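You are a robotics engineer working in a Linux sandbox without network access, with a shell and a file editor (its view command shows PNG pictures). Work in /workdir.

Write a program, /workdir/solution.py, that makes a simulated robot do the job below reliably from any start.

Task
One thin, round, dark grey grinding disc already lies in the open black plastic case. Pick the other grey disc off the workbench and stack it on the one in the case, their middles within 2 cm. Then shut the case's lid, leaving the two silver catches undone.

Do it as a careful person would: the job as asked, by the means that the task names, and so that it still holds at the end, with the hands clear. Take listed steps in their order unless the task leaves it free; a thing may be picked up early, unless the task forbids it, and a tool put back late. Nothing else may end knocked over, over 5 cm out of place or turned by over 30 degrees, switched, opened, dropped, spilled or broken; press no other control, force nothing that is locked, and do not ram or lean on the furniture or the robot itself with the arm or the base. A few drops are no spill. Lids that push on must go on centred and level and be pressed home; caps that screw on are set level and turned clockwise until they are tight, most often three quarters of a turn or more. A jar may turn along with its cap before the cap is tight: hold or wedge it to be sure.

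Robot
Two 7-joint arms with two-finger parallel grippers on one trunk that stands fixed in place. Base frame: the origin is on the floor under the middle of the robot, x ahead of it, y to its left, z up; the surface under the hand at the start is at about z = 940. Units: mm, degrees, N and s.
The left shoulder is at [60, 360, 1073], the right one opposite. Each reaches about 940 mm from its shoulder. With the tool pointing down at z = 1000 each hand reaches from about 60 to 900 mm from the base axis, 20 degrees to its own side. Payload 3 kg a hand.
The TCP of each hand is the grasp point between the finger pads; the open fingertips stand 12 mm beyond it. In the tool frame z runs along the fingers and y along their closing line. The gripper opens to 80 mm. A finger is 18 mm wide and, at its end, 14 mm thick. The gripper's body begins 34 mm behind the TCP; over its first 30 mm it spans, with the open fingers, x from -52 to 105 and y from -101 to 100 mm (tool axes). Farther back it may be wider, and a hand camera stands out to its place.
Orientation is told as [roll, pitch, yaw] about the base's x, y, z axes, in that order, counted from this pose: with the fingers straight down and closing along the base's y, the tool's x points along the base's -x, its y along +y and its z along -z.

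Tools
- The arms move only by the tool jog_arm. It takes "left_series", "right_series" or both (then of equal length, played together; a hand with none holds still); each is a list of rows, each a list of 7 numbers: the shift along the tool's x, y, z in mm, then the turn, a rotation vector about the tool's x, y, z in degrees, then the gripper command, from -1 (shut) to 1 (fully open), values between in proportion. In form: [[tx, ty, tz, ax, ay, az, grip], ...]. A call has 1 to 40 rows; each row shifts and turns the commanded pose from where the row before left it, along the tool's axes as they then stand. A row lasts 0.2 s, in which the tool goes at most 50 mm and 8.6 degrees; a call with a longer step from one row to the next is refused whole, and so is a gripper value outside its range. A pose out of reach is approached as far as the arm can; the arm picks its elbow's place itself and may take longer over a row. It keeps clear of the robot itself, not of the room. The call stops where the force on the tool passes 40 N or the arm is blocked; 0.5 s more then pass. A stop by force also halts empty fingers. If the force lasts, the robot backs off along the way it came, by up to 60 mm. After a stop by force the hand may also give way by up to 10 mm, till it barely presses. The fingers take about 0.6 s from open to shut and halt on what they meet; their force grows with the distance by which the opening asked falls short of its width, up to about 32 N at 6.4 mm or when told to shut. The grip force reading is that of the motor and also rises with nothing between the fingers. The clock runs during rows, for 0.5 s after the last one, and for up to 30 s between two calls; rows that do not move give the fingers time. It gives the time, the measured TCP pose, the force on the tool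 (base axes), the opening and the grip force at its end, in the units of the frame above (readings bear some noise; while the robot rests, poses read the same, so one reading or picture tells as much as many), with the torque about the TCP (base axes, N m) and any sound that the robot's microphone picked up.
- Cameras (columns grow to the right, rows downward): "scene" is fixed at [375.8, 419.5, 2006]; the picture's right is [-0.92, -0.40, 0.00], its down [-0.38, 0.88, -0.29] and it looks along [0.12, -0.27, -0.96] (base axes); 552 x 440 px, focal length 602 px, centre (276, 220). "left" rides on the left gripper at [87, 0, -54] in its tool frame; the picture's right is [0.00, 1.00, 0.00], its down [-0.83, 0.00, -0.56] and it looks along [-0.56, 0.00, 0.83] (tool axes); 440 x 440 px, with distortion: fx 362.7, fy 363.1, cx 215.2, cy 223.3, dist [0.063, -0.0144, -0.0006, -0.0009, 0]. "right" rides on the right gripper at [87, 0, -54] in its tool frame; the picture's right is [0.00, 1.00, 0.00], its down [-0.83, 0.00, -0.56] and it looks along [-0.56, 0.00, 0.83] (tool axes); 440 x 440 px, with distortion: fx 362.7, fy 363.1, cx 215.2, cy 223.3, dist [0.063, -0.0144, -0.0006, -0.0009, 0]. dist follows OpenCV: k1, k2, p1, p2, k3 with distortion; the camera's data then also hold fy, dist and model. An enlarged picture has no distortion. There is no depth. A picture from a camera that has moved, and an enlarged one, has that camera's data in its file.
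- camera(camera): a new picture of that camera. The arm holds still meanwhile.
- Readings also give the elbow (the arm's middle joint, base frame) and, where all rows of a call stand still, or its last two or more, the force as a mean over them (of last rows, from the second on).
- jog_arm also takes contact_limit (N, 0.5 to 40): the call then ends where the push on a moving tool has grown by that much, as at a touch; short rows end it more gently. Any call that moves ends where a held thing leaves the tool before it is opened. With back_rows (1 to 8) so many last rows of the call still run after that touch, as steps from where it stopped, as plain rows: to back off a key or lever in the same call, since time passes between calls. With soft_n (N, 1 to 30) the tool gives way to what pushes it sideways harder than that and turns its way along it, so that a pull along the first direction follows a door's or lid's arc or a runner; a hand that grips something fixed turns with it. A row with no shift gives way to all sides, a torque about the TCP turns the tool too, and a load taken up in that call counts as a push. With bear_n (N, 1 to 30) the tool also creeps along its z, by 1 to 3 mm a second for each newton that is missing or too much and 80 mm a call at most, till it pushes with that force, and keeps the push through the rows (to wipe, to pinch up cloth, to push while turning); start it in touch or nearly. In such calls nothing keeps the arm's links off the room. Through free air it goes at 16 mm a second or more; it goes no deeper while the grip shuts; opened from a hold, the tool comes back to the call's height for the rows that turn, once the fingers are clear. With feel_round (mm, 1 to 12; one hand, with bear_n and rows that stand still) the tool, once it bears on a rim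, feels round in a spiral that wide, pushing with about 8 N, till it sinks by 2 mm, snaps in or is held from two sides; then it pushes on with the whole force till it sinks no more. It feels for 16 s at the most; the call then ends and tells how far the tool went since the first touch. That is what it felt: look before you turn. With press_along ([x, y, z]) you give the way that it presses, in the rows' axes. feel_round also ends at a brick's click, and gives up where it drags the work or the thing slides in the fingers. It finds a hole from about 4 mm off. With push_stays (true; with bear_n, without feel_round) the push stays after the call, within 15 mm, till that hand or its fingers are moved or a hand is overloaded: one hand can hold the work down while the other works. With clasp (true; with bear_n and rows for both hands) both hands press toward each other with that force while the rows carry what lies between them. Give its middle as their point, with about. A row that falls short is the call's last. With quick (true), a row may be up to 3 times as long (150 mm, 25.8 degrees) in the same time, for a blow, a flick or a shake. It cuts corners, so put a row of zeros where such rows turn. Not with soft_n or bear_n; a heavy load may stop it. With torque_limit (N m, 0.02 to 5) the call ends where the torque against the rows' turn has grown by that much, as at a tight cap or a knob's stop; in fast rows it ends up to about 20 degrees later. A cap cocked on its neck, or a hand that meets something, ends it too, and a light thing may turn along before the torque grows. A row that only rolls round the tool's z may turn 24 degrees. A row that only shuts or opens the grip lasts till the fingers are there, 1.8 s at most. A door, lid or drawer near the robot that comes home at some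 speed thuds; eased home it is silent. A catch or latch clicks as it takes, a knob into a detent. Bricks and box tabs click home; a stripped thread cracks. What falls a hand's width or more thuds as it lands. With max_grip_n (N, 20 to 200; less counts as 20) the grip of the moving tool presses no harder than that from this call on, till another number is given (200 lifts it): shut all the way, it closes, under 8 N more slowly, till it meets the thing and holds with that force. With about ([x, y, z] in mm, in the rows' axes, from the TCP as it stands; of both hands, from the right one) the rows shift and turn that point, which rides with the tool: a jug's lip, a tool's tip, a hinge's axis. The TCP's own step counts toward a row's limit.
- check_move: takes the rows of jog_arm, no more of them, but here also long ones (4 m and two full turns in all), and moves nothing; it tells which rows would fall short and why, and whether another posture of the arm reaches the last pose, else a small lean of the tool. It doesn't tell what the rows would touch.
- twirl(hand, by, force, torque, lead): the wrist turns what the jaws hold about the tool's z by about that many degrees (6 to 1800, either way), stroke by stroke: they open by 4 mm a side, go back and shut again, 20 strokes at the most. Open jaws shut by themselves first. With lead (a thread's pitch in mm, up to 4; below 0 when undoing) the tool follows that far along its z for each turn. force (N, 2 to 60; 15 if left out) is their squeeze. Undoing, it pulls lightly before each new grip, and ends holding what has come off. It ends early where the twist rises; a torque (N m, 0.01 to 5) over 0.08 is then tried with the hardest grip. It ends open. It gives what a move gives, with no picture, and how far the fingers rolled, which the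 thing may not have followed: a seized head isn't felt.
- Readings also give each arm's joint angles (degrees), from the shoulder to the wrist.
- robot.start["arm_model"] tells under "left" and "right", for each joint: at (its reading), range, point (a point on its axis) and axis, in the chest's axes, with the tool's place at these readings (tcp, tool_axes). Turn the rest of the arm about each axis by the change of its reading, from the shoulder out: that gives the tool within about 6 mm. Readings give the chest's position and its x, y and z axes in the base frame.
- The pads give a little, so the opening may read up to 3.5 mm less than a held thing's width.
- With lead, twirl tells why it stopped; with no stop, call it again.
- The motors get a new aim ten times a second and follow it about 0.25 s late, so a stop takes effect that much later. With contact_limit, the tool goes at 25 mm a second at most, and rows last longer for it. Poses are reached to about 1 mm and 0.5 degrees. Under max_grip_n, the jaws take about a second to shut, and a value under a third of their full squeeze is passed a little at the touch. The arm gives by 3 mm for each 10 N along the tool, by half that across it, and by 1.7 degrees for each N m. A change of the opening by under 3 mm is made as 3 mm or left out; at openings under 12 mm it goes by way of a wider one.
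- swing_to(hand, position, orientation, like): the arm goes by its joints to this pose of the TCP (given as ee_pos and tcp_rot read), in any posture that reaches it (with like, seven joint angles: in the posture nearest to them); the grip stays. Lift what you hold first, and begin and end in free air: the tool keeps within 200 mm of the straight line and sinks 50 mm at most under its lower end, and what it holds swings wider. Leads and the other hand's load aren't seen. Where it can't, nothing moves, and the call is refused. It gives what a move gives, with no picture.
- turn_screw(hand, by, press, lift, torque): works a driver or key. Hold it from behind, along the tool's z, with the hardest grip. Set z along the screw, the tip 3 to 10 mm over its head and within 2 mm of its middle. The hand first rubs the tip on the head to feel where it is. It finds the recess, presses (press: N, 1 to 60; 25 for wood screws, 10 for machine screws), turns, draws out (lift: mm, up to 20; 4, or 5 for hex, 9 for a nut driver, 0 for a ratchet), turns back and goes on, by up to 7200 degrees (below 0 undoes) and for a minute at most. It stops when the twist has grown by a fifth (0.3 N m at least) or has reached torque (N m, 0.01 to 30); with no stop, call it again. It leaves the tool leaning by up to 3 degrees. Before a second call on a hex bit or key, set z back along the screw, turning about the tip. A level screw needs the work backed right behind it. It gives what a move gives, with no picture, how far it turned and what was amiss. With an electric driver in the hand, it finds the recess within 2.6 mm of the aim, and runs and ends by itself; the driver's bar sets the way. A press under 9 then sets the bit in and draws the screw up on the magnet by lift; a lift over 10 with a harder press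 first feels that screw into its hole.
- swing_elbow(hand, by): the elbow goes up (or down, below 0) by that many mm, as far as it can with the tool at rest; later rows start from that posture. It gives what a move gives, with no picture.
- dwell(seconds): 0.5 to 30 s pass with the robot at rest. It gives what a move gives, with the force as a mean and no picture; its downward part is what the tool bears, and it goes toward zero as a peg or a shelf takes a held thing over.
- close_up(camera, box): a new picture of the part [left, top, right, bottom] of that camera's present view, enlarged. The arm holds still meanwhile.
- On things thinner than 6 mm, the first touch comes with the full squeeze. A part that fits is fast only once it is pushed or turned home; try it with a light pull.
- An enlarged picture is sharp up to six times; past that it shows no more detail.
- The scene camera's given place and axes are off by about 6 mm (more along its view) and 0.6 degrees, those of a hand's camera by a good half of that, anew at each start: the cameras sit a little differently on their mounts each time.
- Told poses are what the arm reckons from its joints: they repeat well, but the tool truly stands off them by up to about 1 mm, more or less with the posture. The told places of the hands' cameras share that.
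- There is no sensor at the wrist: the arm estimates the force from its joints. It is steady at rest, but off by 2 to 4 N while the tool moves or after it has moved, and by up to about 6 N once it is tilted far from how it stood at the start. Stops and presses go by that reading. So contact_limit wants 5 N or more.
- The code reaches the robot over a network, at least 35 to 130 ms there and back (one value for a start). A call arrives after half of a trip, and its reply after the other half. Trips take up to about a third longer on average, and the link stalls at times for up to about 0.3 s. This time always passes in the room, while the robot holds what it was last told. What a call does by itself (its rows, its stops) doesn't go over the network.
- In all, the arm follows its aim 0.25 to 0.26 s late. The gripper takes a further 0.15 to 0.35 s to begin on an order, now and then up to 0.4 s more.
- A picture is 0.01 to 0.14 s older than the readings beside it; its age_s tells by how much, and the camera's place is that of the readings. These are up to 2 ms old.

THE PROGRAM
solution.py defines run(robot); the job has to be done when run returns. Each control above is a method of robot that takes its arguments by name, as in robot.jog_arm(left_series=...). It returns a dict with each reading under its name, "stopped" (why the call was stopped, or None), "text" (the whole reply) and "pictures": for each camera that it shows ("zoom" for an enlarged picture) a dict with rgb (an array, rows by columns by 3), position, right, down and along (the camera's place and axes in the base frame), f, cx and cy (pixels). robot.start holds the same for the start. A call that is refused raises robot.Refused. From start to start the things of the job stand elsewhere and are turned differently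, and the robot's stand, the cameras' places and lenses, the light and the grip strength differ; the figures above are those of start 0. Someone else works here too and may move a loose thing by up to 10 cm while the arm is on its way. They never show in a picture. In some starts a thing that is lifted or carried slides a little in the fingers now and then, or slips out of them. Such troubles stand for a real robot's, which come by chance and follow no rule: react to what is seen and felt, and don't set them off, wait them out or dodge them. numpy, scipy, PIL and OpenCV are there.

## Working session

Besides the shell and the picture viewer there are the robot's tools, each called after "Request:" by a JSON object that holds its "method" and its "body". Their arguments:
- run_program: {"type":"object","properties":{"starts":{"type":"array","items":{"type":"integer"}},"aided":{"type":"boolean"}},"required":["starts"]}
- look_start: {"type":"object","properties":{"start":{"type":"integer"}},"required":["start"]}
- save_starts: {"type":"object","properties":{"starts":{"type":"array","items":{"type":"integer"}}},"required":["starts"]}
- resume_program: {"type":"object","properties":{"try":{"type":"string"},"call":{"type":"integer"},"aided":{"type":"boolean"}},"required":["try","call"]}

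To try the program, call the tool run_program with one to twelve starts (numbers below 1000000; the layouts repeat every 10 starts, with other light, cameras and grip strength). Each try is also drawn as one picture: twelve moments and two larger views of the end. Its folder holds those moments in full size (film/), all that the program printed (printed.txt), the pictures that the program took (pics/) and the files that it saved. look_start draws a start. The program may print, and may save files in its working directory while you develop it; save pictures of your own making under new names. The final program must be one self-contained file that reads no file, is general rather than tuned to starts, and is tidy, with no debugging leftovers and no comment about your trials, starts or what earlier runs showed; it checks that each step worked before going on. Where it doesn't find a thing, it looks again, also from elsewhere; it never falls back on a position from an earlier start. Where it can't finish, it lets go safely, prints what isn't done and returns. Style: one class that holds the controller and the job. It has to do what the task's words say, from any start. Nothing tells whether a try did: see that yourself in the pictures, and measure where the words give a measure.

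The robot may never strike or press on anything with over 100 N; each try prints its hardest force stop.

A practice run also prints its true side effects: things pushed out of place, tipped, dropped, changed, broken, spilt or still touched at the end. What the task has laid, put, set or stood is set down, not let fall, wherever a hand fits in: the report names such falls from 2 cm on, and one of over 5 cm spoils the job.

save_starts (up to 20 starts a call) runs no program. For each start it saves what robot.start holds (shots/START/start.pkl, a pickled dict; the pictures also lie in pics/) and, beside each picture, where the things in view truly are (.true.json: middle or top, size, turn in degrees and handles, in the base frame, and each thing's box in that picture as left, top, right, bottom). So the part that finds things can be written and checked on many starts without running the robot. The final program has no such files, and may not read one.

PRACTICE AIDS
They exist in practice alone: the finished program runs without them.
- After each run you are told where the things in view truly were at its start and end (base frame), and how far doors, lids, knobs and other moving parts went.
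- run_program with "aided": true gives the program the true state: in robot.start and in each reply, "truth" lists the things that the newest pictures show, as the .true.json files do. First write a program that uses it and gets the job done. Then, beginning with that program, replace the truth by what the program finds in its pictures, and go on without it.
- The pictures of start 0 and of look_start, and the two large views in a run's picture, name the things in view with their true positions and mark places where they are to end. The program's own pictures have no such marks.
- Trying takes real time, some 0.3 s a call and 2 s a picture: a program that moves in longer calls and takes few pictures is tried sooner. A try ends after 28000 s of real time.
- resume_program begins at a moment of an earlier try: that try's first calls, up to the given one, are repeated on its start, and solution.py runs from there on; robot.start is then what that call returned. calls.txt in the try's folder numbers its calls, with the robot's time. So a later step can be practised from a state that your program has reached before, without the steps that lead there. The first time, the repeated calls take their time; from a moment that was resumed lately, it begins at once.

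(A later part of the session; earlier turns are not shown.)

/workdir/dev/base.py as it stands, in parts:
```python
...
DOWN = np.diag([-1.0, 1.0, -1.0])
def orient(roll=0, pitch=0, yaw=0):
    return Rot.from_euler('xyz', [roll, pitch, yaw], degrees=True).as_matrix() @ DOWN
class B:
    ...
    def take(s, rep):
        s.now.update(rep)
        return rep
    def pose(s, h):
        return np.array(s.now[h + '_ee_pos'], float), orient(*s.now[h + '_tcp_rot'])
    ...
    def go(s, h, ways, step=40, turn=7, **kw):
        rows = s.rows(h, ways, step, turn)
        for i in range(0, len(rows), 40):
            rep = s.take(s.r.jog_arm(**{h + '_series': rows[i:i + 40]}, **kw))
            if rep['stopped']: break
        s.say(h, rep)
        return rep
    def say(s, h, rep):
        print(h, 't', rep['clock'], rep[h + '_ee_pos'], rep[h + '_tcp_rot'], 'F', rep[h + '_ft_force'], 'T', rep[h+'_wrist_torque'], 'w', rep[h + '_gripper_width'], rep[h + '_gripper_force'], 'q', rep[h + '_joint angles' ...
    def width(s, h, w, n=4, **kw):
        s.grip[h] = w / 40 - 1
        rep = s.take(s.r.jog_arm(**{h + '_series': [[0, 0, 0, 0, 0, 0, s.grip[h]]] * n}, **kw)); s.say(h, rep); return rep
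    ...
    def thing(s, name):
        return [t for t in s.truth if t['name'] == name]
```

```bash
cd /workdir; ls runs/002_start9 runs/002_start9/*/; cat runs/002_start9/calls.txt; cut -c1-900 runs/002_start9/printed.txt | head -50
```

```text
runs/002_start9:
calls.txt
film
film.png
pics
printed.txt
solution.py

runs/002_start9/film/:
00_0s.png
01_0s.png
02_8s.png
03_8s.png
04_8s.png
05_8s.png
06_10s.png
07_10s.png
08_10s.png
09_10s.png
10_12s.png
11_12s.png

runs/002_start9/pics/:
000_left.json
000_left.png
000_right.json
000_right.png
000_scene.json
000_scene.png
006_right.json
006_right.png
009_right.json
009_right.png
011_right.json
011_right.png
012_scene.json
012_scene.png
014_right.json
014_right.png
015_zoom.json
015_zoom.png
1 1.2 s jog_arm
2 1.3 s check_move
3 1.4 s check_move
4 2.4 s jog_arm
5 4.2 s jog_arm
6 4.3 s camera
7 7.7 s jog_arm
8 7.8 s camera
9 9.8 s jog_arm
10 9.9 s camera
11 10.0 s camera
12 11.8 s jog_arm
13 11.8 s camera
14 11.9 s close_up
[{'name': 'grinding disc', 'centre': [489.0, 652.0, 942.0], 'size': [60.0, 60.0, 5.0], 'yaw': -89.0, 'tilt': 0, 'foot_top_z': [940.0, 945.0]}, {'name': 'grinding disc', 'centre': [445.0, 145.0, 946.0], 'size': [60.0, 60.0, 5.0], 'yaw': 180.0, 'tilt': 0, 'foot_top_z': [944.0, 949.0]}, {'name': 'bit case lid', 'centre': [550.0, 167.0, 1054.0], 'handles': [[569.0, 164.0, 1125.0]], 'moves': 'turns', 'axis': [0.17, 0.98, 0.0], 'pivot': [515.0, 173.0, 996.0], 'now': 110.0, 'shut_open': [0.0, 110.0]}, {'name': 'right catch of the bit case', 'centre': [358.0, 98.0, 970.0], 'handles': [[347.0, 89.0, 973.0]], 'moves': 'turns', 'axis': [0.98, -0.17, 0.0], 'pivot': [371.0, 133.0, 966.0], 'now': 70.0, 'shut_open': [0.0, 70.0]}, {'name': 'left catch of the bit case', 'centre': [394.0, 298.0, 970.0], 'handles': [[386.0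, 310.0, 973.0]], 'moves': 'turns', 'axis': [-0.98, 0.17, 0.0], 'pivot': [393.0, 261.
['Refused', 'start']
left t 1.2 [393.5, 380.1, 1279.6] [0.3, -0.1, -0.1] F [0.2, 0.8, 0.4] T [-0.06, -0.01, 0.03] w 80.0 0.0 q [-8.6, -38.3, 3.4, 123.4, 1.9, 94.7, -5.9] el [-68.9, 334.9, 1371.9] stop None []
clock: 1.2
left_ee_pos: [393.5, 380.1, 1279.6]
left_tcp_rot: [0.3, -0.1, -0.1]
left_ft_force: [0.2, 0.8, 0.4]
left_wrist_torque: [-0.06, -0.01, 0.03]
left_gripper_width: 80.0
left_gripper_force: 0.0
left_joint angles: [-8.6, -38.3, 3.4, 123.4, 1.9, 94.7, -5.9]
left_elbow: [-68.9, 334.9, 1371.9]
right_ee_pos: [406.4, 60.1, 1301.7]
right_tcp_rot: [0.0, -0.1, -0.1]
right_ft_force: [0.0, 0.1, -0.6]
right_wrist_torque: [-0.21, 0.04, -0.07]
right_gripper_width: 80.0
right_gripper_force: 0.1
right_joint angles: [132.2, 19.5, -97.9, 83.8, 19.4, 98.5, 36.8]
right_elbow: [57.1, -234.9, 1374.8]
left joints allow a turn about the tool's z of: [300.0, -180.0]
chest position: [0.0, 0.1, 1073.0]
chest axes: [[1.0, 0.0, 0.0], [0.0, 1.0, -0.0001], [0.0, 0.0001, 1.0]]
dict_keys(['stopped', 'text', 'clock', 'left_ee_pos', 'left_tcp_rot', 'left_ft_force', 'left_wrist_torque', 'left_gripper_width', 'left_gripper_force', 'left_joint angles', 'left_elbow', 'right_ee_pos', 'right_tcp_rot', 'right_ft_force', 'right_wrist_torque', 'right_gripper_width', 'right_gripper_force', 'right_joint angles', 'right_elbow', "left joints allow a turn about the tool's z of", 'chest position', 'chest axes', 'truth', 'pictures']) []
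{'stopped': None, 'text': 'left hand would fall short: row 1 (row 1: the arm is stretched; short by 257.0 mm and 0.0 degrees; no clear posture reaches the last pose from here)', 'left hand would fall short': 'row 1 (row 1: the arm is stretched; short by 257.0 mm and 0.0 degrees; no clear posture reaches the last pose from here)', 'truth': [{'name': 'grinding disc', 'centre': [489.0, 652.0, 942.0], 'size': [60.0, 60.0, 5.0], 'yaw': -89.0, 'tilt': 0, 'foot_top_z': [940.0, 945.0]}, {'name': 'grinding disc', 'centre': [445.0, 145.0, 946.0], 'size': [60.0, 60.0, 5.0], 'yaw': 180.0, 'tilt': 0, 'foot_top_z': [944.0, 949.0]}, {'name': 'bit case lid', 'centre': [550.0, 167.0, 1054.0], 'handles': [[569.0, 164.0, 1125.0]], 'moves': 'turns', 'axis': [0.17, 0.98, 0.0], 'pivot': [515.0, 173.0, 996.0], 'now': 110.0, 'shut_open': [0.0, 110.0]}, {'name': 'left catch of the bit case', 'centre': [394.0, 29
{'stopped': None, 'text': 'every row is in reach', 'every row is in reach': '', 'truth': [{'name': 'grinding disc', 'centre': [489.0, 652.0, 942.0], 'size': [60.0, 60.0, 5.0], 'yaw': -89.0, 'tilt': 0, 'foot_top_z': [940.0, 945.0]}, {'name': 'grinding disc', 'centre': [445.0, 145.0, 946.0], 'size': [60.0, 60.0, 5.0], 'yaw': 180.0, 'tilt': 0, 'foot_top_z': [944.0, 949.0]}, {'name': 'bit case lid', 'centre': [550.0, 167.0, 1054.0], 'handles': [[569.0, 164.0, 1125.0]], 'moves': 'turns', 'axis': [0.17, 0.98, 0.0], 'pivot': [515.0, 173.0, 996.0], 'now': 110.0, 'shut_open': [0.0, 110.0]}, {'name': 'left catch of the bit case', 'centre': [394.0, 298.0, 970.0], 'handles': [[386.0, 310.0, 973.0]], 'moves': 'turns', 'axis': [-0.98, 0.17, 0.0], 'pivot': [393.0, 261.0, 966.0], 'now': 70.0, 'shut_open': [0.0, 70.0]}, {'name': 'right catch of the bit case', 'centre': [358.0, 98.0, 970.0], 'handles': [[
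right t 2.4 [449.9, 34.9, 1249.3] [0.1, 0.1, 0.0] F [-0.3, 0.0, 0.7] T [-0.15, 0.17, 0.18] w 80.0 0.1 q [129.5, 18.8, -97.3, 92.0, 18.8, 90.5, 31.9] el [64.1, -236.9, 1375.0] stop None []
right t 4.2 [450.1, 34.9, 1251.0] [40.1, -0.1, 0.2] F [-1.0, 1.8, -1.9] T [-0.18, -0.1, -0.1] w 80.0 0.1 q [145.0, 32.6, -124.7, 115.9, 66.4, 77.6, 6.4] el [-8.1, -229.1, 1364.1] stop None []
right t 7.7 [429.6, -14.0, 1199.7] [-0.2, 0.2, 90.2] F [-0.2, 0.8, 0.1] T [-0.2, 0.0, 0.09] w 80.0 0.0 q [145.7, 28.6, -117.0, 109.9, 25.1, 84.5, -67.1] el [4.0, -233.1, 1367.7] stop None []
right t 9.8 [430.4, -15.2, 1200.1] [0.1, -45.0, 89.4] F [-0.2, 1.3, 0.3] T [-0.36, -0.18, -0.21] w 80.0 0.0 q [144.5, 43.0, -129.4, 130.7, 77.6, 83.1, -95.0] el [-47.1, -204.9, 1339.9] stop None []
right t 11.8 [509.9, -35.1, 1020.9] [0.3, -45.2, 90.2] F [0.5, 0.4, 0.5] T [-0.06, -0.07, -0.19] w 80.0 0.1 q [115.1, 22.6, -92.9, 131.6, 81.3, 63.0, -115.9] el [84.9, -218.0, 1366.0] stop None []
taken
2.01 times; it has an f, cx and cy of its own {'position': array([ 510.2, -132.7,  995.9]), 'right': array([-1.    , -0.0063,  0.0042]), 'down': array([0.003 , 0.1863, 0.9825]), 'along': array([-0.0069,  0.9825, -0.1863]), 'f': 729.5, 'cx': 210.3, 'cy': 226.3, 'age_s': 0.035, 'rgb': (440, 440, 3)}
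```

View /workdir/runs/002_start9/film.png

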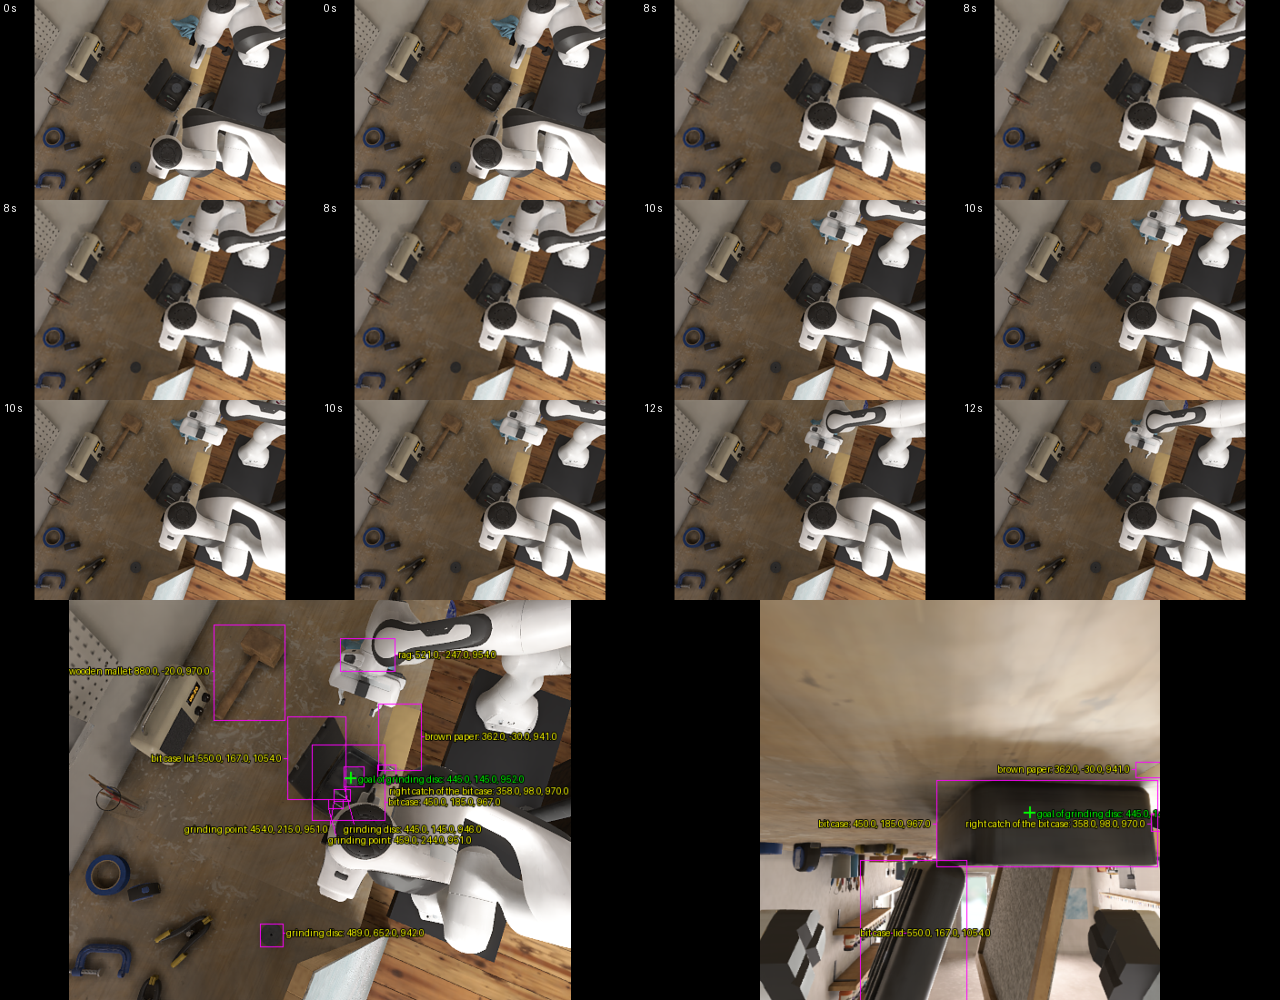

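```bash
cd /workdir; cat > dev/mk.py <<'E'
import sys,numpy as np
from PIL import Image
out,cols,scale=sys.argv[1],int(sys.argv[2]),float(sys.argv[3])
ims=[]
for f in sys.argv[4:]:
    flip=f.endswith('@')
    im=Image.open(f.rstrip('@')).convert('RGB')
    if flip: im=im.rotate(180)
    ims.append(im.resize((int(im.width*scale),int(im.height*scale)),Image.LANCZOS))
w=max(i.width for i in ims);h=max(i.height for i in ims)
M=Image.new('RGB',(w*cols,h*((len(ims)+cols-1)//cols)))
for k,i in enumerate(ims): M.paste(i,(k%cols*w,k//cols*h))
M.save(out)
E
P=runs/002_start9/pics; python3 dev/mk.py v.png 2 1.7 $P/006_right.png $P/009_right.png@ $P/011_right.png@ $P/014_right.png@
```

```text
(no output)
```

View /workdir/v.png

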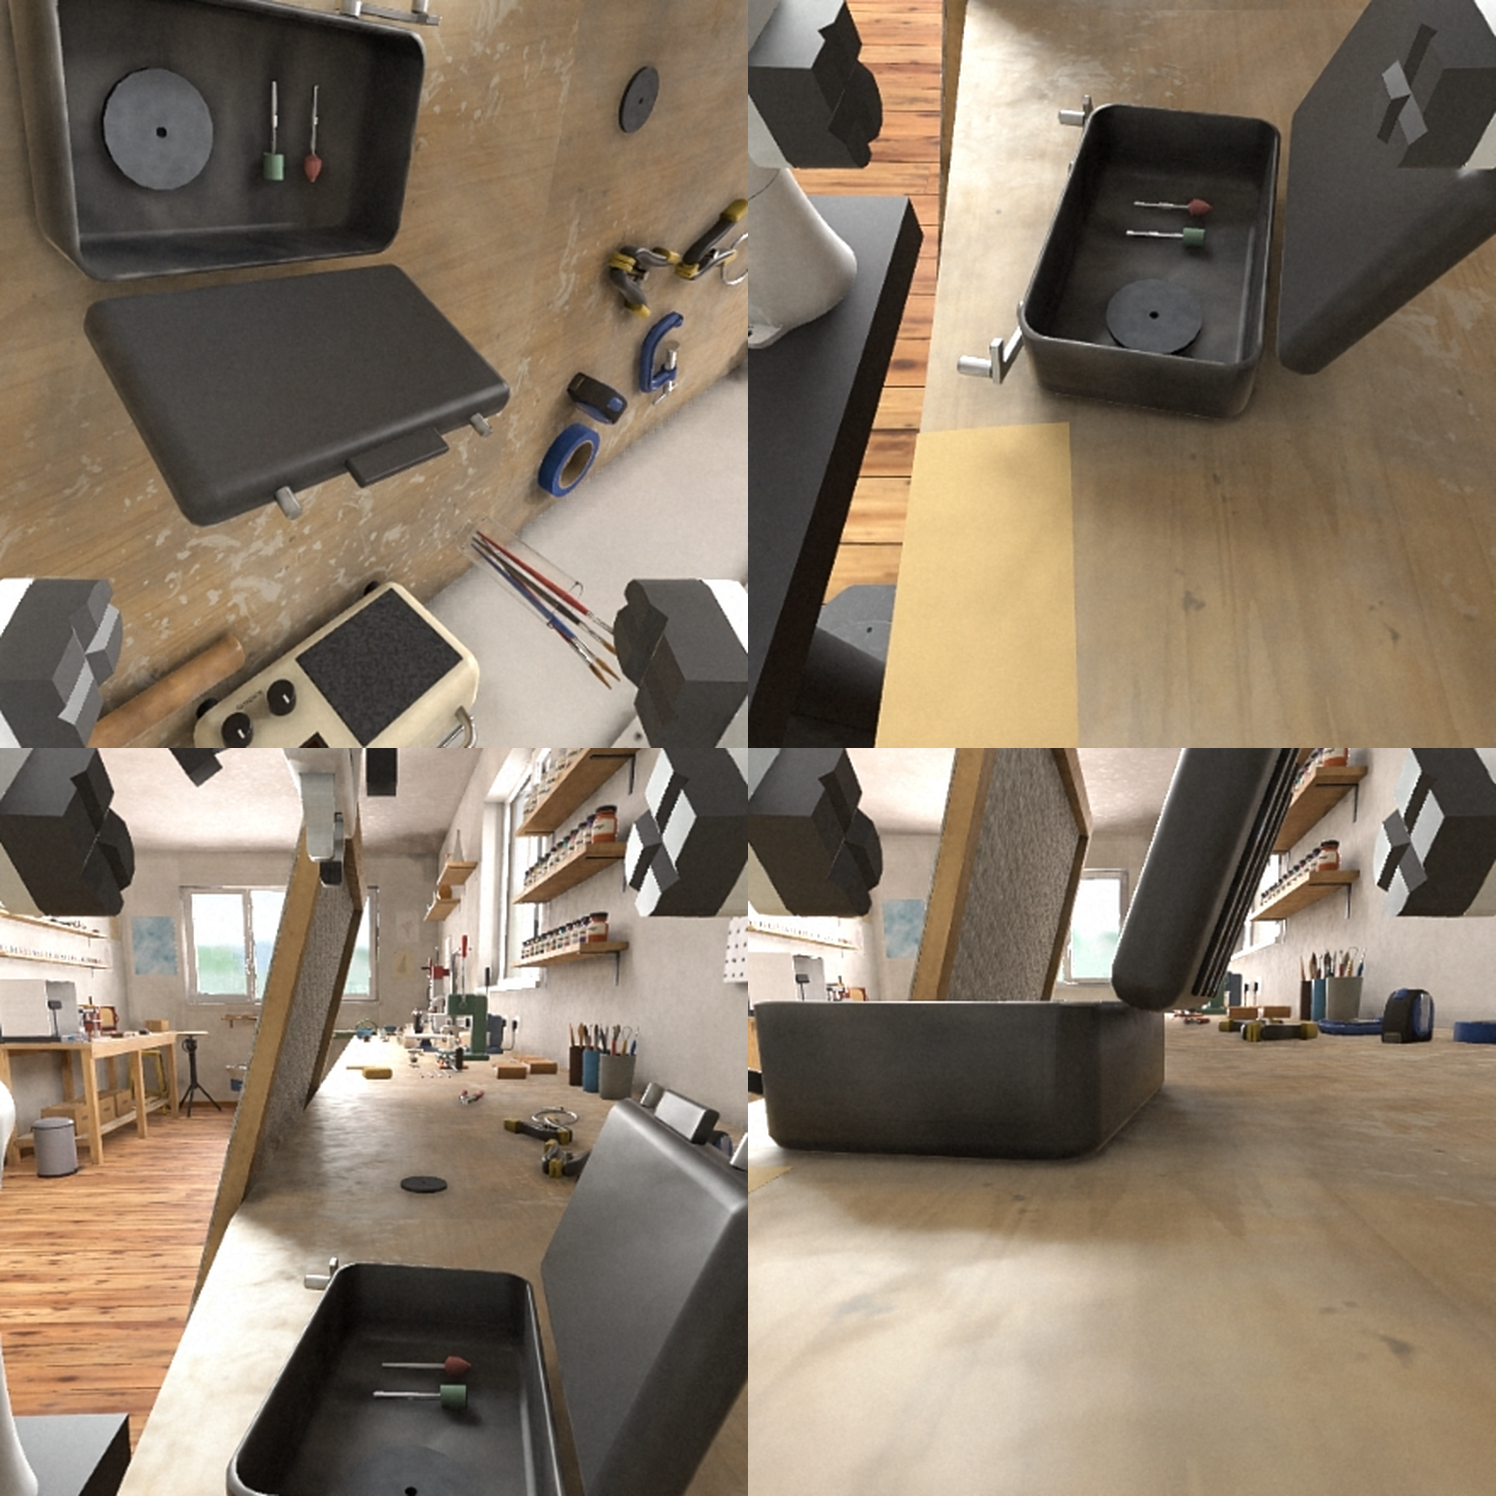

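```bash
cd /workdir; cat > dev/geo.py <<'E'
import json,numpy as np,cv2
def cam(f):
    d=json.load(open(f.replace('.png','.json')));return {k:(np.array(v) if isinstance(v,list) else v) for k,v in d.items()}
def ray(p,u,v):
    if 'dist' in p:
        K=np.array([[p['f'],0,p['cx']],[0,p['fy'],p['cy']],[0,0,1]]);x,y=cv2.undistortPoints(np.array([[[u,v]]],float),K,p['dist'])[0,0]
    else: x,y=(u-p['cx'])/p['f'],(v-p['cy'])/p['f']
    d=p['along']+x*p['right']+y*p['down'];return d/np.linalg.norm(d)
def tri(obs):
    A=np.zeros((3,3));b=np.zeros(3);rs=[]
    for p,u,v in obs:
        d=ray(p,u,v);M=np.eye(3)-np.outer(d,d);A+=M;b+=M@p['position'];rs.append((M,p['position']))
    x=np.linalg.solve(A,b);return x.round(1),[round(np.linalg.norm(M@(x-o)),1) for M,o in rs]
def hit(p,u,v,o,n):
    d=ray(p,u,v);return p['position']+d*((np.array(o)-p['position'])@n)/(d@n)
E
python3 - <<'E'
import sys;sys.path.insert(0,'/workdir/dev')
from geo import *
P='/workdir/runs/002_start9/pics/'
c6,c9,c11,c14=[cam(P+f'{n:03d}_right.png') for n in (6,9,11,14)]
un=lambda x,y,ox,oy:(440-(x-ox)/1.7-.5,440-(y-oy)/1.7-.5)
print('canvas at bench edge',hit(c11,*un(243,1200,0,748),[0,0,940],np.array([0,0,1.])))
print('canvas far at bench edge',hit(c11,*un(305,1108,0,748),[0,0,940],np.array([0,0,1.])))
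for y in (570,585):
  for px in [(283,748),(243,1000),(215,1000),(258,748)]:
    print(y,px,hit(c14,*un(px[0]+700+0,px[1],748,748),[0,y,0],np.array([0,1.,0])).round())
# lid features in lid frame
piv=np.array([515,173.5,996]);U=np.array([np.sin(np.radians(10)),np.cos(np.radians(10)),0]);V=np.array([U[1],-U[0],0]);Z=np.array([0,0,1.])
a=np.radians(20);L=V*np.sin(a)+Z*np.cos(a);N=V*np.cos(a)-Z*np.sin(a)
for nm,px in dict(tabA=(347,462),tabB=(362,485),tabC=(447,448),tabD=(432,428),pinL=(295,515),pinR=(488,433)).items():
    x=hit(c6,px[0]/1.7,px[1]/1.7,piv+N*3,N)-piv;print(nm,(x@U).round(1),(x@L).round(1))
for nm,px in dict(in_bot=(1112,975),in_top=(1183,748),out_top=(1297,748),out_bot=(1222,985),rimF=(755,1002),rimB=(1100,1003)).items():
    x=hit(c14,*un(*px,748,748),piv-U*100,U)-piv;print(nm,(x@L).round(1),(x@N).round(1),(x@V).round(1),x[2].round(1))
E
```

```text
canvas at bench edge [269.58326655 599.28946442 940.        ]
canvas far at bench edge [ 272.03246167 1237.33421753  940.        ]
570 (283, 748) [ 357.  570. 1248.]
570 (243, 1000) [298. 570. 996.]
570 (215, 1000) [267. 570. 996.]
570 (258, 748) [ 332.  570. 1247.]
585 (283, 748) [ 354.  585. 1253.]
585 (243, 1000) [294. 585. 996.]
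585 (215, 1000) [262. 585. 996.]
585 (258, 748) [ 328.  585. 1253.]
tabA -31.4 133.6
tabB -32.1 147.1
tabC 26.2 146.4
tabD 27.0 132.8
pinL -69.4 147.8
pinR 58.5 147.5
in_bot 10.0 2.6 5.9 8.5
in_top 78.3 1.3 28.0 73.2
out_top 87.1 32.9 60.7 70.6
out_bot 18.9 37.3 41.5 5.0
rimF -43.4 -118.0 -125.7 -0.4
rimB 0.2 1.8 1.7 -0.4
```

```bash
cd /workdir; cat >> dev/base.py <<'E'
from scipy.optimize import least_squares
class Arm:
    def __init__(s, start, h):
        m = start['arm_model'][h]; s.m = m
        s.C = np.array(start['chest axes'], float).T; s.o = np.array(start['chest position'], float)
        s.at = np.array(m['at']); s.pt = np.array(m['point']); s.ax = np.array(m['axis']); s.ax /= np.linalg.norm(s.ax, axis=1)[:, None]
        s.lim = np.array(m['range'])
    def fk(s, q):
        R = s.C.copy(); t = s.o.copy(); pts = []; axs = []
        for p, a, d in zip(s.pt, s.ax, np.radians(q - s.at)):
            pts.append(R @ p + t); axs.append(R @ a)
            Q = Rot.from_rotvec(a * d).as_matrix(); t = t + R @ (p - Q @ p); R = R @ Q
        return R @ s.m['tcp'] + t, R @ np.array(s.m['tool_axes']).T, np.array(pts), np.array(axs)
    def swivel(s, pts):
        a = pts[5] - pts[0]; a /= np.linalg.norm(a); up = np.array([0, 0, 1.]) - a * a[2]; up /= np.linalg.norm(up)
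        e = pts[3] - pts[0]
        return np.degrees(np.arctan2(e @ np.cross(a, up), e @ up))
    def ik(s, p, R, sw, q0):
        def f(q):
            t, Q, pts, _ = s.fk(q)
            return np.r_[t - p, 300 * Rot.from_matrix(R.T @ Q).as_rotvec(), s.swivel(pts) - sw]
        r = least_squares(f, np.clip(q0, s.lim[:, 0] + 4, s.lim[:, 1] - 4), bounds=(s.lim[:, 0] + 3, s.lim[:, 1] - 3))
        return r.x, np.abs(r.fun).max()
E
cat > /tmp/t.py <<'E'
import sys;sys.path.insert(0,'/workdir/dev')
from base import *
np.set_printoptions(precision=0,suppress=True,linewidth=200)
st=pickle.load(open('/workdir/shots/9/start.pkl','rb'))
A=Arm(st,'left');q0=np.array(st['left_joint angles'])
print(A.fk(q0)[0],st['left_ee_pos'],A.swivel(A.fk(q0)[2]))
for tgt in ([489,652,952],[489,652,1080],[750,594,952],[803,317,952],[445,145,960],[480,330,1150],[521,316,952]):
  for sw in (0,20,40,60,80):
    best=None
    for g in (q0,[60,30,-60,120,30,90,0],[-60,-30,60,120,-30,90,0],[60,-30,-60,120,-30,90,0],[-60,30,60,120,30,90,0]):
        q,e=A.ik(np.array(tgt),orient(0,0,0),sw,np.array(g,float))
        if e<1:
            if best is None or np.abs(q-best).max()>5: print(tgt,sw,q,A.fk(q)[2][3],A.fk(q)[2][5])
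            best=q if best is None else best
E
python3 /tmp/t.py
```

```text
[ 393.  478. 1276.] [393.7, 477.0, 1276.2] -5.405640474686089
[489, 652, 952] 0 [-34.   5.   0. 132.  -0.  43. -34.] [ 149.  420. 1382.] [ 416.  602. 1159.]
[489, 652, 952] 20 [ 42.  20. -77. 131.  27.  48. -53.] [ 208.  336. 1363.] [ 437.  581. 1159.]
[489, 652, 952] 40 [ 47.  39. -85. 129.  48.  58. -67.] [ 260.  266. 1313.] [ 455.  571. 1159.]
[489, 652, 952] 60 [ 47.  58. -91. 127.  63.  72. -76.] [ 303.  219. 1240.] [ 467.  567. 1159.]
[489, 652, 952] 60 [-133.  -58.   89.  127.   63.   72.  -76.] [ 303.  219. 1240.] [ 467.  567. 1159.]
[489, 652, 952] 80 [ 46.  77. -97. 126.  76.  88. -81.] [ 333.  199. 1153.] [ 475.  565. 1159.]
[489, 652, 952] 80 [-134.  -77.   83.  126.   76.   88.  -81.] [ 333.  199. 1153.] [ 475.  565. 1159.]
[489, 652, 1080] 0 [-34.  -5.  -0. 123.  -0.  62. -34.] [ 104.  390. 1395.] [ 416.  602. 1287.]
[489, 652, 1080] 20 [-111.  -19.   72.  123.   20.   65.  -49.] [ 161.  316. 1380.] [ 431.  585. 1287.]
[489, 652, 1080] 20 [  69.   19. -108.  123.   20.   65.  -49.] [ 161.  316. 1380.] [ 431.  585. 1287.]
[489, 652, 1080] 40 [-123.  -36.   77.  121.   37.   73.  -62.] [ 221.  258. 1338.] [ 447.  574. 1287.]
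[489, 652, 1080] 40 [  57.   36. -103.  121.   37.   73.  -62.] [ 221.  258. 1338.] [ 447.  574. 1287.]
[489, 652, 1080] 60 [-129.  -54.   75.  119.   52.   84.  -71.] [ 276.  222. 1275.] [ 461.  569. 1287.]
[489, 652, 1080] 60 [  51.   54. -105.  119.   52.   84.  -71.] [ 276.  222. 1275.] [ 461.  569. 1287.]
[489, 652, 1080] 60 [  51.   54. -105.  119.   52.   84.  -71.] [ 276.  222. 1275.] [ 461.  569. 1287.]
[489, 652, 1080] 80 [-136.  -71.   70.  118.   64.   98.  -78.] [ 323.  213. 1200.] [ 471.  566. 1287.]
[489, 652, 1080] 80 [  44.   71. -110.  118.   64.   98.  -78.] [ 323.  213. 1200.] [ 471.  566. 1287.]
[489, 652, 1080] 80 [  44.   71. -110.  118.   64.   98.  -78.] [ 323.  213. 1200.] [ 471.  566. 1287.]
[750, 594, 952] 0 [-19.  39.   0.  79.  -0.  62. -19.] [ 309.  444. 1267.] [ 667.  566. 1159.]
[750, 594, 952] 20 [  3.  43. -30.  78.  22.  64. -30.] [ 329.  388. 1256.] [ 674.  550. 1159.]
[750, 594, 952] 40 [ 17.  53. -53.  77.  42.  71. -39.] [ 348.  342. 1226.] [ 682.  539. 1159.]
[750, 594, 952] 60 [ 24.  65. -72.  75.  61.  80. -45.] [ 363.  311. 1184.] [ 688.  532. 1159.]
[750, 594, 952] 80 [ 26.  78. -87.  74.  78.  91. -48.] [ 374.  297. 1136.] [ 691.  529. 1159.]
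[803, 317, 952] 0 [ 3. 42.  0. 73. -0. 64.  3.] [ 334.  344. 1251.] [ 715.  322. 1159.]
[803, 317, 952] 20 [ 22.  46. -28.  72.  22.  67.  -7.] [ 332.  290. 1240.] [ 716.  306. 1159.]
[803, 317, 952] 40 [ 35.  55. -51.  71.  42.  73. -15.] [ 332.  246. 1213.] [ 718.  294. 1159.]
[803, 317, 952] 60 [ 42.  66. -70.  70.  60.  81. -21.] [ 335.  216. 1176.] [ 721.  286. 1159.]
[803, 317, 952] 80 [ 45.  78. -87.  69.  78.  91. -24.] [ 339.  201. 1133.] [ 723.  282. 1159.]
[445, 145, 960] 0 [ 29.  -8.  -0. 147.  -0.  42.  29.] [  91.  343. 1398.] [ 368.  188. 1167.]
[445, 145, 960] 20 [-37. -21.  68. 145.  27.  46.   9.] [  40.  249. 1379.] [ 358.  159. 1167.]
[445, 145, 960] 40 [-50. -40.  78. 143.  48.  57.  -5.] [  -0.  164. 1327.] [ 357.  137. 1167.]
[445, 145, 960] 60 [-55. -59.  80. 141.  62.  72. -15.] [ -23.   98. 1250.] [ 360.  123. 1167.]
[445, 145, 960] 80 [-59. -78.  78. 140.  73.  88. -20.] [ -26.   56. 1156.] [ 362.  115. 1167.]
[445, 145, 960] 80 [ 121.   78. -102.  140.   73.   88.  -20.] [ -26.   56. 1156.] [ 362.  115. 1167.]
[480, 330, 1150] 0 [  4. -25.  -0. 132.  -0.  72.   4.] [   2.  364. 1394.] [ 392.  336. 1357.]
[480, 330, 1150] 20 [-34. -30.  32. 132.  16.  75. -10.] [   4.  270. 1382.] [ 393.  315. 1357.]
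[480, 330, 1150] 40 [-58. -41.  48. 131.  30.  81. -23.] [  22.  185. 1346.] [ 399.  296. 1357.]
[480, 330, 1150] 40 [ 122.   41. -132.  131.   30.   81.  -23.] [  22.  185. 1346.] [ 399.  296. 1357.]
[480, 330, 1150] 60 [-73. -56.  55. 129.  43.  91. -34.] [  57.  116. 1290.] [ 407.  281. 1357.]
[480, 330, 1150] 60 [ 107.   56. -125.  129.   43.   91.  -34.] [  57.  116. 1290.] [ 407.  281. 1357.]
[480, 330, 1150] 80 [-85. -71.  56. 127.  53. 103. -43.] [ 105.   72. 1221.] [ 416.  270. 1357.]
[480, 330, 1150] 80 [  95.   71. -124.  127.   53.  103.  -43.] [ 105.   72. 1221.] [ 416.  270. 1357.]
[521, 316, 952] 0 [  5.  -4.  -0. 143.  -0.  41.   5.] [ 120.  354. 1394.] [ 433.  324. 1159.]
[521, 316, 952] 20 [-73. -20.  80. 142.  28.  46. -15.] [ 111.  248. 1375.] [ 436.  294. 1159.]
[521, 316, 952] 20 [ 107.   20. -100.  142.   28.   46.  -15.] [ 111.  248. 1375.] [ 436.  294. 1159.]
[521, 316, 952] 40 [-80. -39.  84. 139.  49.  57. -29.] [ 107.  156. 1323.] [ 444.  273. 1159.]
[521, 316, 952] 40 [100.  39. -96. 139.  49.  57. -29.] [ 107.  156. 1323.] [ 444.  273. 1159.]
[521, 316, 952] 60 [-83. -59.  83. 137.  63.  71. -38.] [ 111.   88. 1246.] [ 452.  262. 1159.]
[521, 316, 952] 60 [ 97.  58. -97. 137.  63.  71. -38.] [ 111.   88. 1246.] [ 452.  262. 1159.]
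[521, 316, 952] 60 [ 97.  58. -97. 137.  63.  71. -38.] [ 111.   88. 1246.] [ 452.  262. 1159.]
[521, 316, 952] 80 [-87. -78.  81. 136.  75.  88. -43.] [ 123.   50. 1153.] [ 457.  256. 1159.]
[521, 316, 952] 80 [ 93.  78. -99. 136.  75.  88. -43.] [ 123.   50. 1153.] [ 457.  256. 1159.]
[521, 316, 952] 80 [ 93.  78. -99. 136.  75.  88. -43.] [ 123.   50. 1153.] [ 457.  256. 1159.]
```

```bash
cd /workdir; cat > dev/e2.py <<'E'
def run(robot):
    b = B(robot); A = Arm(robot.start, 'left')
    c = np.array(b.thing('bit case')[0]['centre']) * [1, 1, 0]
    ds = sorted([np.array(t['centre']) for t in b.thing('grinding disc')], key=lambda p: np.linalg.norm(p - c))
    goal, d = ds
    sw = lambda: print('   swivel', A.swivel(A.fk(np.array(b.now['left_joint angles']))[2]).round(1))
    p, R = b.pose('right')
    b.go('right', [([p[0], -250, p[2]], R), (c + [0, -380, 1180], orient(25, 0, 0) @ DOWN.T @ orient(0, 0, 90))])
    p, R = b.pose('left')
    b.go('left', [([480, 330, 1250], orient())]); sw()
    q, e = A.ik(np.array([480, 330, 1230]), orient(), 45, np.array([-60, -40, 50, 130, 30, 80, -20.]))
    print(q, e)
    rep = b.take(robot.swing_to(hand='left', position=[480, 330, 1230], orientation=[0, 0, 0], like=q.tolist())); b.say('left', rep); sw(); print(rep['text'])
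    robot.camera(camera='scene')
    b.go('left', [([560, 400, 1100], orient())]); sw()
    b.go('left', [([560, 500, 1080], orient())]); sw()
    robot.camera(camera='scene')
    b.go('left', [([600, 300, 1200], orient())]); sw()
    b.go('left', [([445, 145, 1200], orient())]); sw()
    robot.camera(camera='right')
    b.go('left', [([600, 300, 1200], orient())]); sw()
    rep = b.take(robot.swing_elbow(hand='left', by=-60)); b.say('left', rep); sw(); print(rep['text'])
    b.go('left', [([560, 500, 1080], orient())]); sw()
    b.take(robot.dwell(seconds=3)); sw()
E
cat dev/base.py dev/e2.py > solution.py
```

```text
(no output)
```

Request:
{"method": "run_program", "body": {"starts": [9], "aided": true}}

```text
start 9: the program ran to its end; ended at 24 s after 14 calls; force stops 0; side effects: none; picture: runs/003_start9/film.png
truly, at the start (base frame, mm): grinding disc middle [489.0, 652.0, 942.0], turned -89.0 degrees; grinding disc middle [445.0, 145.0, 946.0], turned 180.0 degrees; bit case lid middle [550.0, 167.0, 1054.0], turned to 110.0 degrees (shut 0.0, open 110.0); right catch of the bit case middle [358.0, 98.0, 970.0], turned to 70.0 degrees (shut 0.0, open 70.0); left catch of the bit case middle [394.0, 298.0, 970.0], turned to 70.0 degrees (shut 0.0, open 70.0); bit case middle [450.0, 185.0, 967.0], turned -100.0 degrees; brown paper middle [362.0, -30.0, 941.0], its own corners [[396.0, 73.0, 940.0], [311.0, 66.0, 940.0], [328.0, -133.0, 940.0], [413.0, -126.0, 940.0]], 100% lying open; grinding point middle [454.0, 215.0, 951.0], turned -10.0 degrees; grinding point middle [459.0, 244.0, 951.0], turned -10.0 degrees
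truly, at the end (base frame, mm): grinding disc middle [489.0, 652.0, 942.0], turned -89.0 degrees; grinding disc middle [445.0, 145.0, 946.0], turned 180.0 degrees; bit case lid middle [550.0, 167.0, 1054.0], turned to 110.0 degrees (shut 0.0, open 110.0); rag middle [521.0, -247.0, 954.0], its own corners [[530.0, -226.0, 941.0], [438.0, -197.0, 941.0], [527.0, -355.0, 941.0], [650.0, -260.0, 941.0]], 27% lying open; left catch of the bit case middle [394.0, 298.0, 970.0], turned to 70.0 degrees (shut 0.0, open 70.0); brown paper middle [362.0, -30.0, 941.0], its own corners [[396.0, 73.0, 940.0], [311.0, 66.0, 940.0], [328.0, -133.0, 940.0], [413.0, -126.0, 940.0]], 100% lying open; grinding point middle [459.0, 244.0, 951.0], turned -10.0 degrees; spring clamp middle [719.0, 728.0, 952.0], turned -120.0 degrees; grinding point middle [454.0, 215.0, 951.0], turned -10.0 degrees; bit case middle [450.0, 185.0, 967.0], turned -100.0 degrees; tape measure middle [860.0, 680.0, 973.0], turned -140.0 degrees; right catch of the bit case middle [358.0, 98.0, 970.0], turned to 70.0 degrees (shut 0.0, open 70.0); art brush middle [982.0, 475.0, 1066.0], turned -162.0 degrees; art brush middle [988.0, 465.0, 1066.0], turned -130.0 degrees; art brush middle [1005.0, 459.0, 1066.0], turned -82.0 degrees
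truly, parts that move: bit case lid turns from 0 (shut) to 110 (open) degrees: 110 at the start, 110 to 110 on the way, 110 at the end; right catch of the bit case turns from 0 (shut) to 70 (open) degrees: 70 at the start, 70 to 70 on the way, 70 at the end; left catch of the bit case turns from 0 (shut) to 70 (open) degrees: 70 at the start, 70 to 70 on the way, 70 at the end; radio volume knob turns from 0 (shut) to 270 (open) degrees: 0 at the start, 0 to 0 on the way, 0 at the end; radio tuning knob turns from 0 (shut) to 270 (open) degrees: 0 at the start, 0 to 0 on the way, 0 at the end
1, -0.4]
right_wrist_torque: [-0.24, 0.13, -0.11]
right_gripper_width: 80.0
right_gripper_force: 0.1
right_joint angles: [136.3, 42.1, -138.4, 131.5, 51.0, 89.6, -105.1]
right_elbow: [-22.0, -206.1, 1349.1]
chest position: [0.1, 0.0, 1073.0]
chest axes: [[1.0, 0.0, -0.0001], [0.0, 1.0, 0.0], [0.0001, 0.0, 1.0]]
left t 10.6 [559.3, 398.8, 1100.7] [0.1, 0.1, 0.0] F [-0.1, -0.6, 1.5] T [-0.08, 0.12, 0.0] w 80.0 0.1 q [-72.4, -21.1, 62.0, 123.9, 20.0, 67.7, -19.9] el [106.0, 264.1, 1382.1] stop None []
   swivel 21.4
left t 11.8 [561.0, 500.3, 1079.1] [-0.5, 0.1, -0.1] F [0.8, -0.8, 0.7] T [0.02, 0.09, 0.03] w 80.0 0.0 q [-80.8, -10.7, 62.3, 122.7, 11.1, 63.0, -24.1] el [128.9, 327.7, 1391.1] stop None []
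   swivel 10.6
left t 13.7 [599.5, 299.6, 1198.7] [0.3, -0.2, 0.1] F [0.0, 1.1, 0.0] T [-0.3, 0.1, -0.02] w 80.0 0.2 q [-75.9, -17.2, 73.1, 103.7, 16.3, 81.5, -5.8] el [119.0, 272.0, 1382.0] stop None []
   swivel 20.5
left t 15.5 [444.6, 145.8, 1199.8] [0.0, -0.2, -0.3] F [1.1, 1.2, 1.2] T [-0.14, 0.13, 0.04] w 80.0 0.0 q [-45.1, -45.6, 52.7, 120.1, 34.6, 91.1, -1.9] el [-27.8, 179.0, 1330.1] stop None []
   swivel 50.2
left t 17.4 [600.1, 299.4, 1200.5] [-0.1, 0.4, 0.0] F [1.3, -0.2, 2.0] T [-0.06, 0.16, -0.01] w 80.0 0.2 q [-76.3, -15.5, 74.1, 102.8, 15.1, 82.3, -5.0] el [122.0, 280.0, 1384.0] stop None []
   swivel 18.5
left t 18.8 [599.2, 300.1, 1199.8] [-0.2, 0.3, 0.1] F [1.9, -0.2, 1.3] T [-0.01, 0.13, -0.03] w 80.0 0.1 q [-93.1, -43.1, 72.7, 100.8, 40.8, 94.0, -23.1] el [150.1, 166.9, 1320.9] stop None []
   swivel 53.2
clock: 18.8
left_ee_pos: [599.2, 300.1, 1199.8]
left_tcp_rot: [-0.2, 0.3, 0.1]
left_ft_force: [1.9, -0.2, 1.3]
left_wrist_torque: [-0.01, 0.13, -0.03]
left_gripper_width: 80.0
left_gripper_force: 0.1
left_joint angles: [-93.1, -43.1, 72.7, 100.8, 40.8, 94.0, -23.1]
left_elbow: [150.1, 166.9, 1320.9]
right_ee_pos: [450.5, -195.2, 1180.1]
right_tcp_rot: [0.0, -25.1, 89.9]
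right_ft_force: [0.3, 1.0, -0.8]
right_wrist_torque: [-0.11, 0.18, -0.14]
right_gripper_width: 80.0
right_gripper_force: 0.1
right_joint angles: [136.3, 42.1, -138.4, 131.5, 51.0, 89.7, -105.1]
right_elbow: [-22.1, -205.9, 1349.0]
chest position: [0.1, -0.2, 1073.0]
chest axes: [[1.0, -0.0001, -0.0001], [0.0001, 1.0, 0.0001], [0.0001, -0.0001, 1.0]]
left t 20.6 [559.4, 500.4, 1080.6] [-0.3, 0.1, -0.2] F [-0.3, -0.3, 0.1] T [-0.06, 0.0, 0.12] w 80.0 0.0 q [-105.5, -39.3, 76.7, 120.5, 39.9, 74.7, -45.3] el [187.0, 203.0, 1329.2] stop None []
   swivel 43.2
   swivel 43.4
```

```bash
cd /workdir; head -24 runs/003_start9/printed.txt | cut -c1-300; cat runs/003_start9/calls.txt
```

```text
right t 5.0 [450.4, -195.3, 1180.1] [-0.1, -25.2, 90.1] F [0.4, 0.4, 0.5] T [-0.34, 0.08, -0.27] w 80.0 0.1 q [136.3, 42.1, -138.5, 131.6, 51.1, 89.6, -105.3] el [-22.0, -206.1, 1349.1] stop None []
left t 6.6 [480.4, 330.1, 1250.2] [0.2, -0.1, -0.1] F [-0.6, 0.8, 0.7] T [-0.08, -0.03, 0.03] w 80.0 0.0 q [-6.2, -24.5, 8.1, 117.2, 3.2, 87.0, 0.9] el [5.0, 341.9, 1394.0] stop None []
   swivel 5.1
[-62.78024645 -42.36766519  46.23682501 118.80057903  29.15846847
  93.01307508 -23.4336903 ] 2.2737367544323206e-13
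left t 8.9 [479.9, 330.0, 1229.9] [0.1, -0.1, 0.1] F [0.4, -0.2, -0.4] T [-0.02, -0.02, 0.09] w 80.0 0.0 q [-58.9, -40.0, 44.5, 119.2, 26.7, 91.4, -21.0] el [28.0, 195.0, 1353.1] stop None []
   swivel 41.0
clock: 8.9
left_ee_pos: [479.9, 330.0, 1229.9]
left_tcp_rot: [0.1, -0.1, 0.1]
left_ft_force: [0.4, -0.2, -0.4]
left_wrist_torque: [-0.02, -0.02, 0.09]
left_gripper_width: 80.0
left_gripper_force: 0.0
left_joint angles: [-58.9, -40.0, 44.5, 119.2, 26.7, 91.4, -21.0]
left_elbow: [28.0, 195.0, 1353.1]
right_ee_pos: [450.5, -195.1, 1180.1]
right_tcp_rot: [0.0, -25.1, 89.9]
right_ft_force: [1.1, 1.1, -0.4]
right_wrist_torque: [-0.24, 0.13, -0.11]
right_gripper_width: 80.0
right_gripper_force: 0.1
right_joint angles: [136.3, 42.1, -138.4, 131.5, 51.0, 89.6, -105.1]
right_elbow: [-22.0, -206.1, 1349.1]
1 5.0 s jog_arm
2 6.6 s jog_arm
3 8.9 s swing_to
4 9.0 s camera
5 10.6 s jog_arm
6 11.8 s jog_arm
7 11.9 s camera
8 13.7 s jog_arm
9 15.5 s jog_arm
10 15.6 s camera
11 17.4 s jog_arm
12 18.8 s swing_elbow
13 20.6 s jog_arm
14 24.2 s dwell
```

```bash
cd /workdir; cat > dev/e3.py <<'E'
def run(robot):
    b = B(robot); A = Arm(robot.start, 'left')
    c = np.array(b.thing('bit case')[0]['centre']) * [1, 1, 0]
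    ds = sorted([np.array(t['centre']) for t in b.thing('grinding disc')], key=lambda p: np.linalg.norm(p - c))
    goal, d = ds
    U = np.array([np.sin(np.radians(10)), np.cos(np.radians(10)), 0]); V = np.array([U[1], -U[0], 0]); Z = np.array([0, 0, 1.])
    def cam(n):
        rep = b.take(robot.camera(camera=n)); b.truth = rep['truth']
        print('  cam', n, [(t['name'], t['centre'], t.get('now'), t.get('tilt')) for t in b.truth if 'disc' in t['name'] or 'case' in t['name']])
    p, R = b.pose('right')
    b.go('right', [([p[0], -250, p[2]], R), (c - U * 330 + V * 30 + Z * 1100, orient(40, 0, -10) @ DOWN.T @ orient(0, 0, 90))])
    R = orient(0, 0, -10)
    b.go('left', [([d[0], d[1], 1200], R), ([d[0], d[1], 1050], R)]); cam('left')
    d = min([np.array(t['centre']) for t in b.thing('grinding disc')], key=lambda p: np.linalg.norm(p - d))
    b.go('left', [([d[0], d[1], 975], R)]); cam('left')
    b.go('left', [([d[0], d[1], 958], R)]); b.width('left', 80, 2)
    rep = b.go('left', [([d[0], d[1], 946], R)], step=1, contact_limit=6); print(rep['text'])
    b.width('left', 80, 2)
    p, _ = b.pose('left')
    b.go('left', [([d[0], d[1], 952.7], R)]); b.width('left', 80, 2)
    b.width('left', 0, 1); b.width('left', 0, 2); cam('left')
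    b.go('left', [([d[0], d[1], 1060], R)]); cam('left')
    b.go('left', [([goal[0] + 20, goal[1] + 220, 1060], R), ([goal[0], goal[1], 1060], R)]); cam('left'); cam('right')
    b.go('left', [([goal[0], goal[1], 975], R)], step=10, contact_limit=8); cam('left'); cam('right')
    b.go('left', [([goal[0], goal[1], 955], R)], step=1, contact_limit=6); b.width('left', 0, 2); cam('left'); cam('right')
    b.width('left', 68, 4); cam('left')
    b.go('left', [([goal[0], goal[1], 1060], R)], step=20); cam('left')
E
cat dev/base.py dev/e3.py > solution.py
```

```text
(no output)
```

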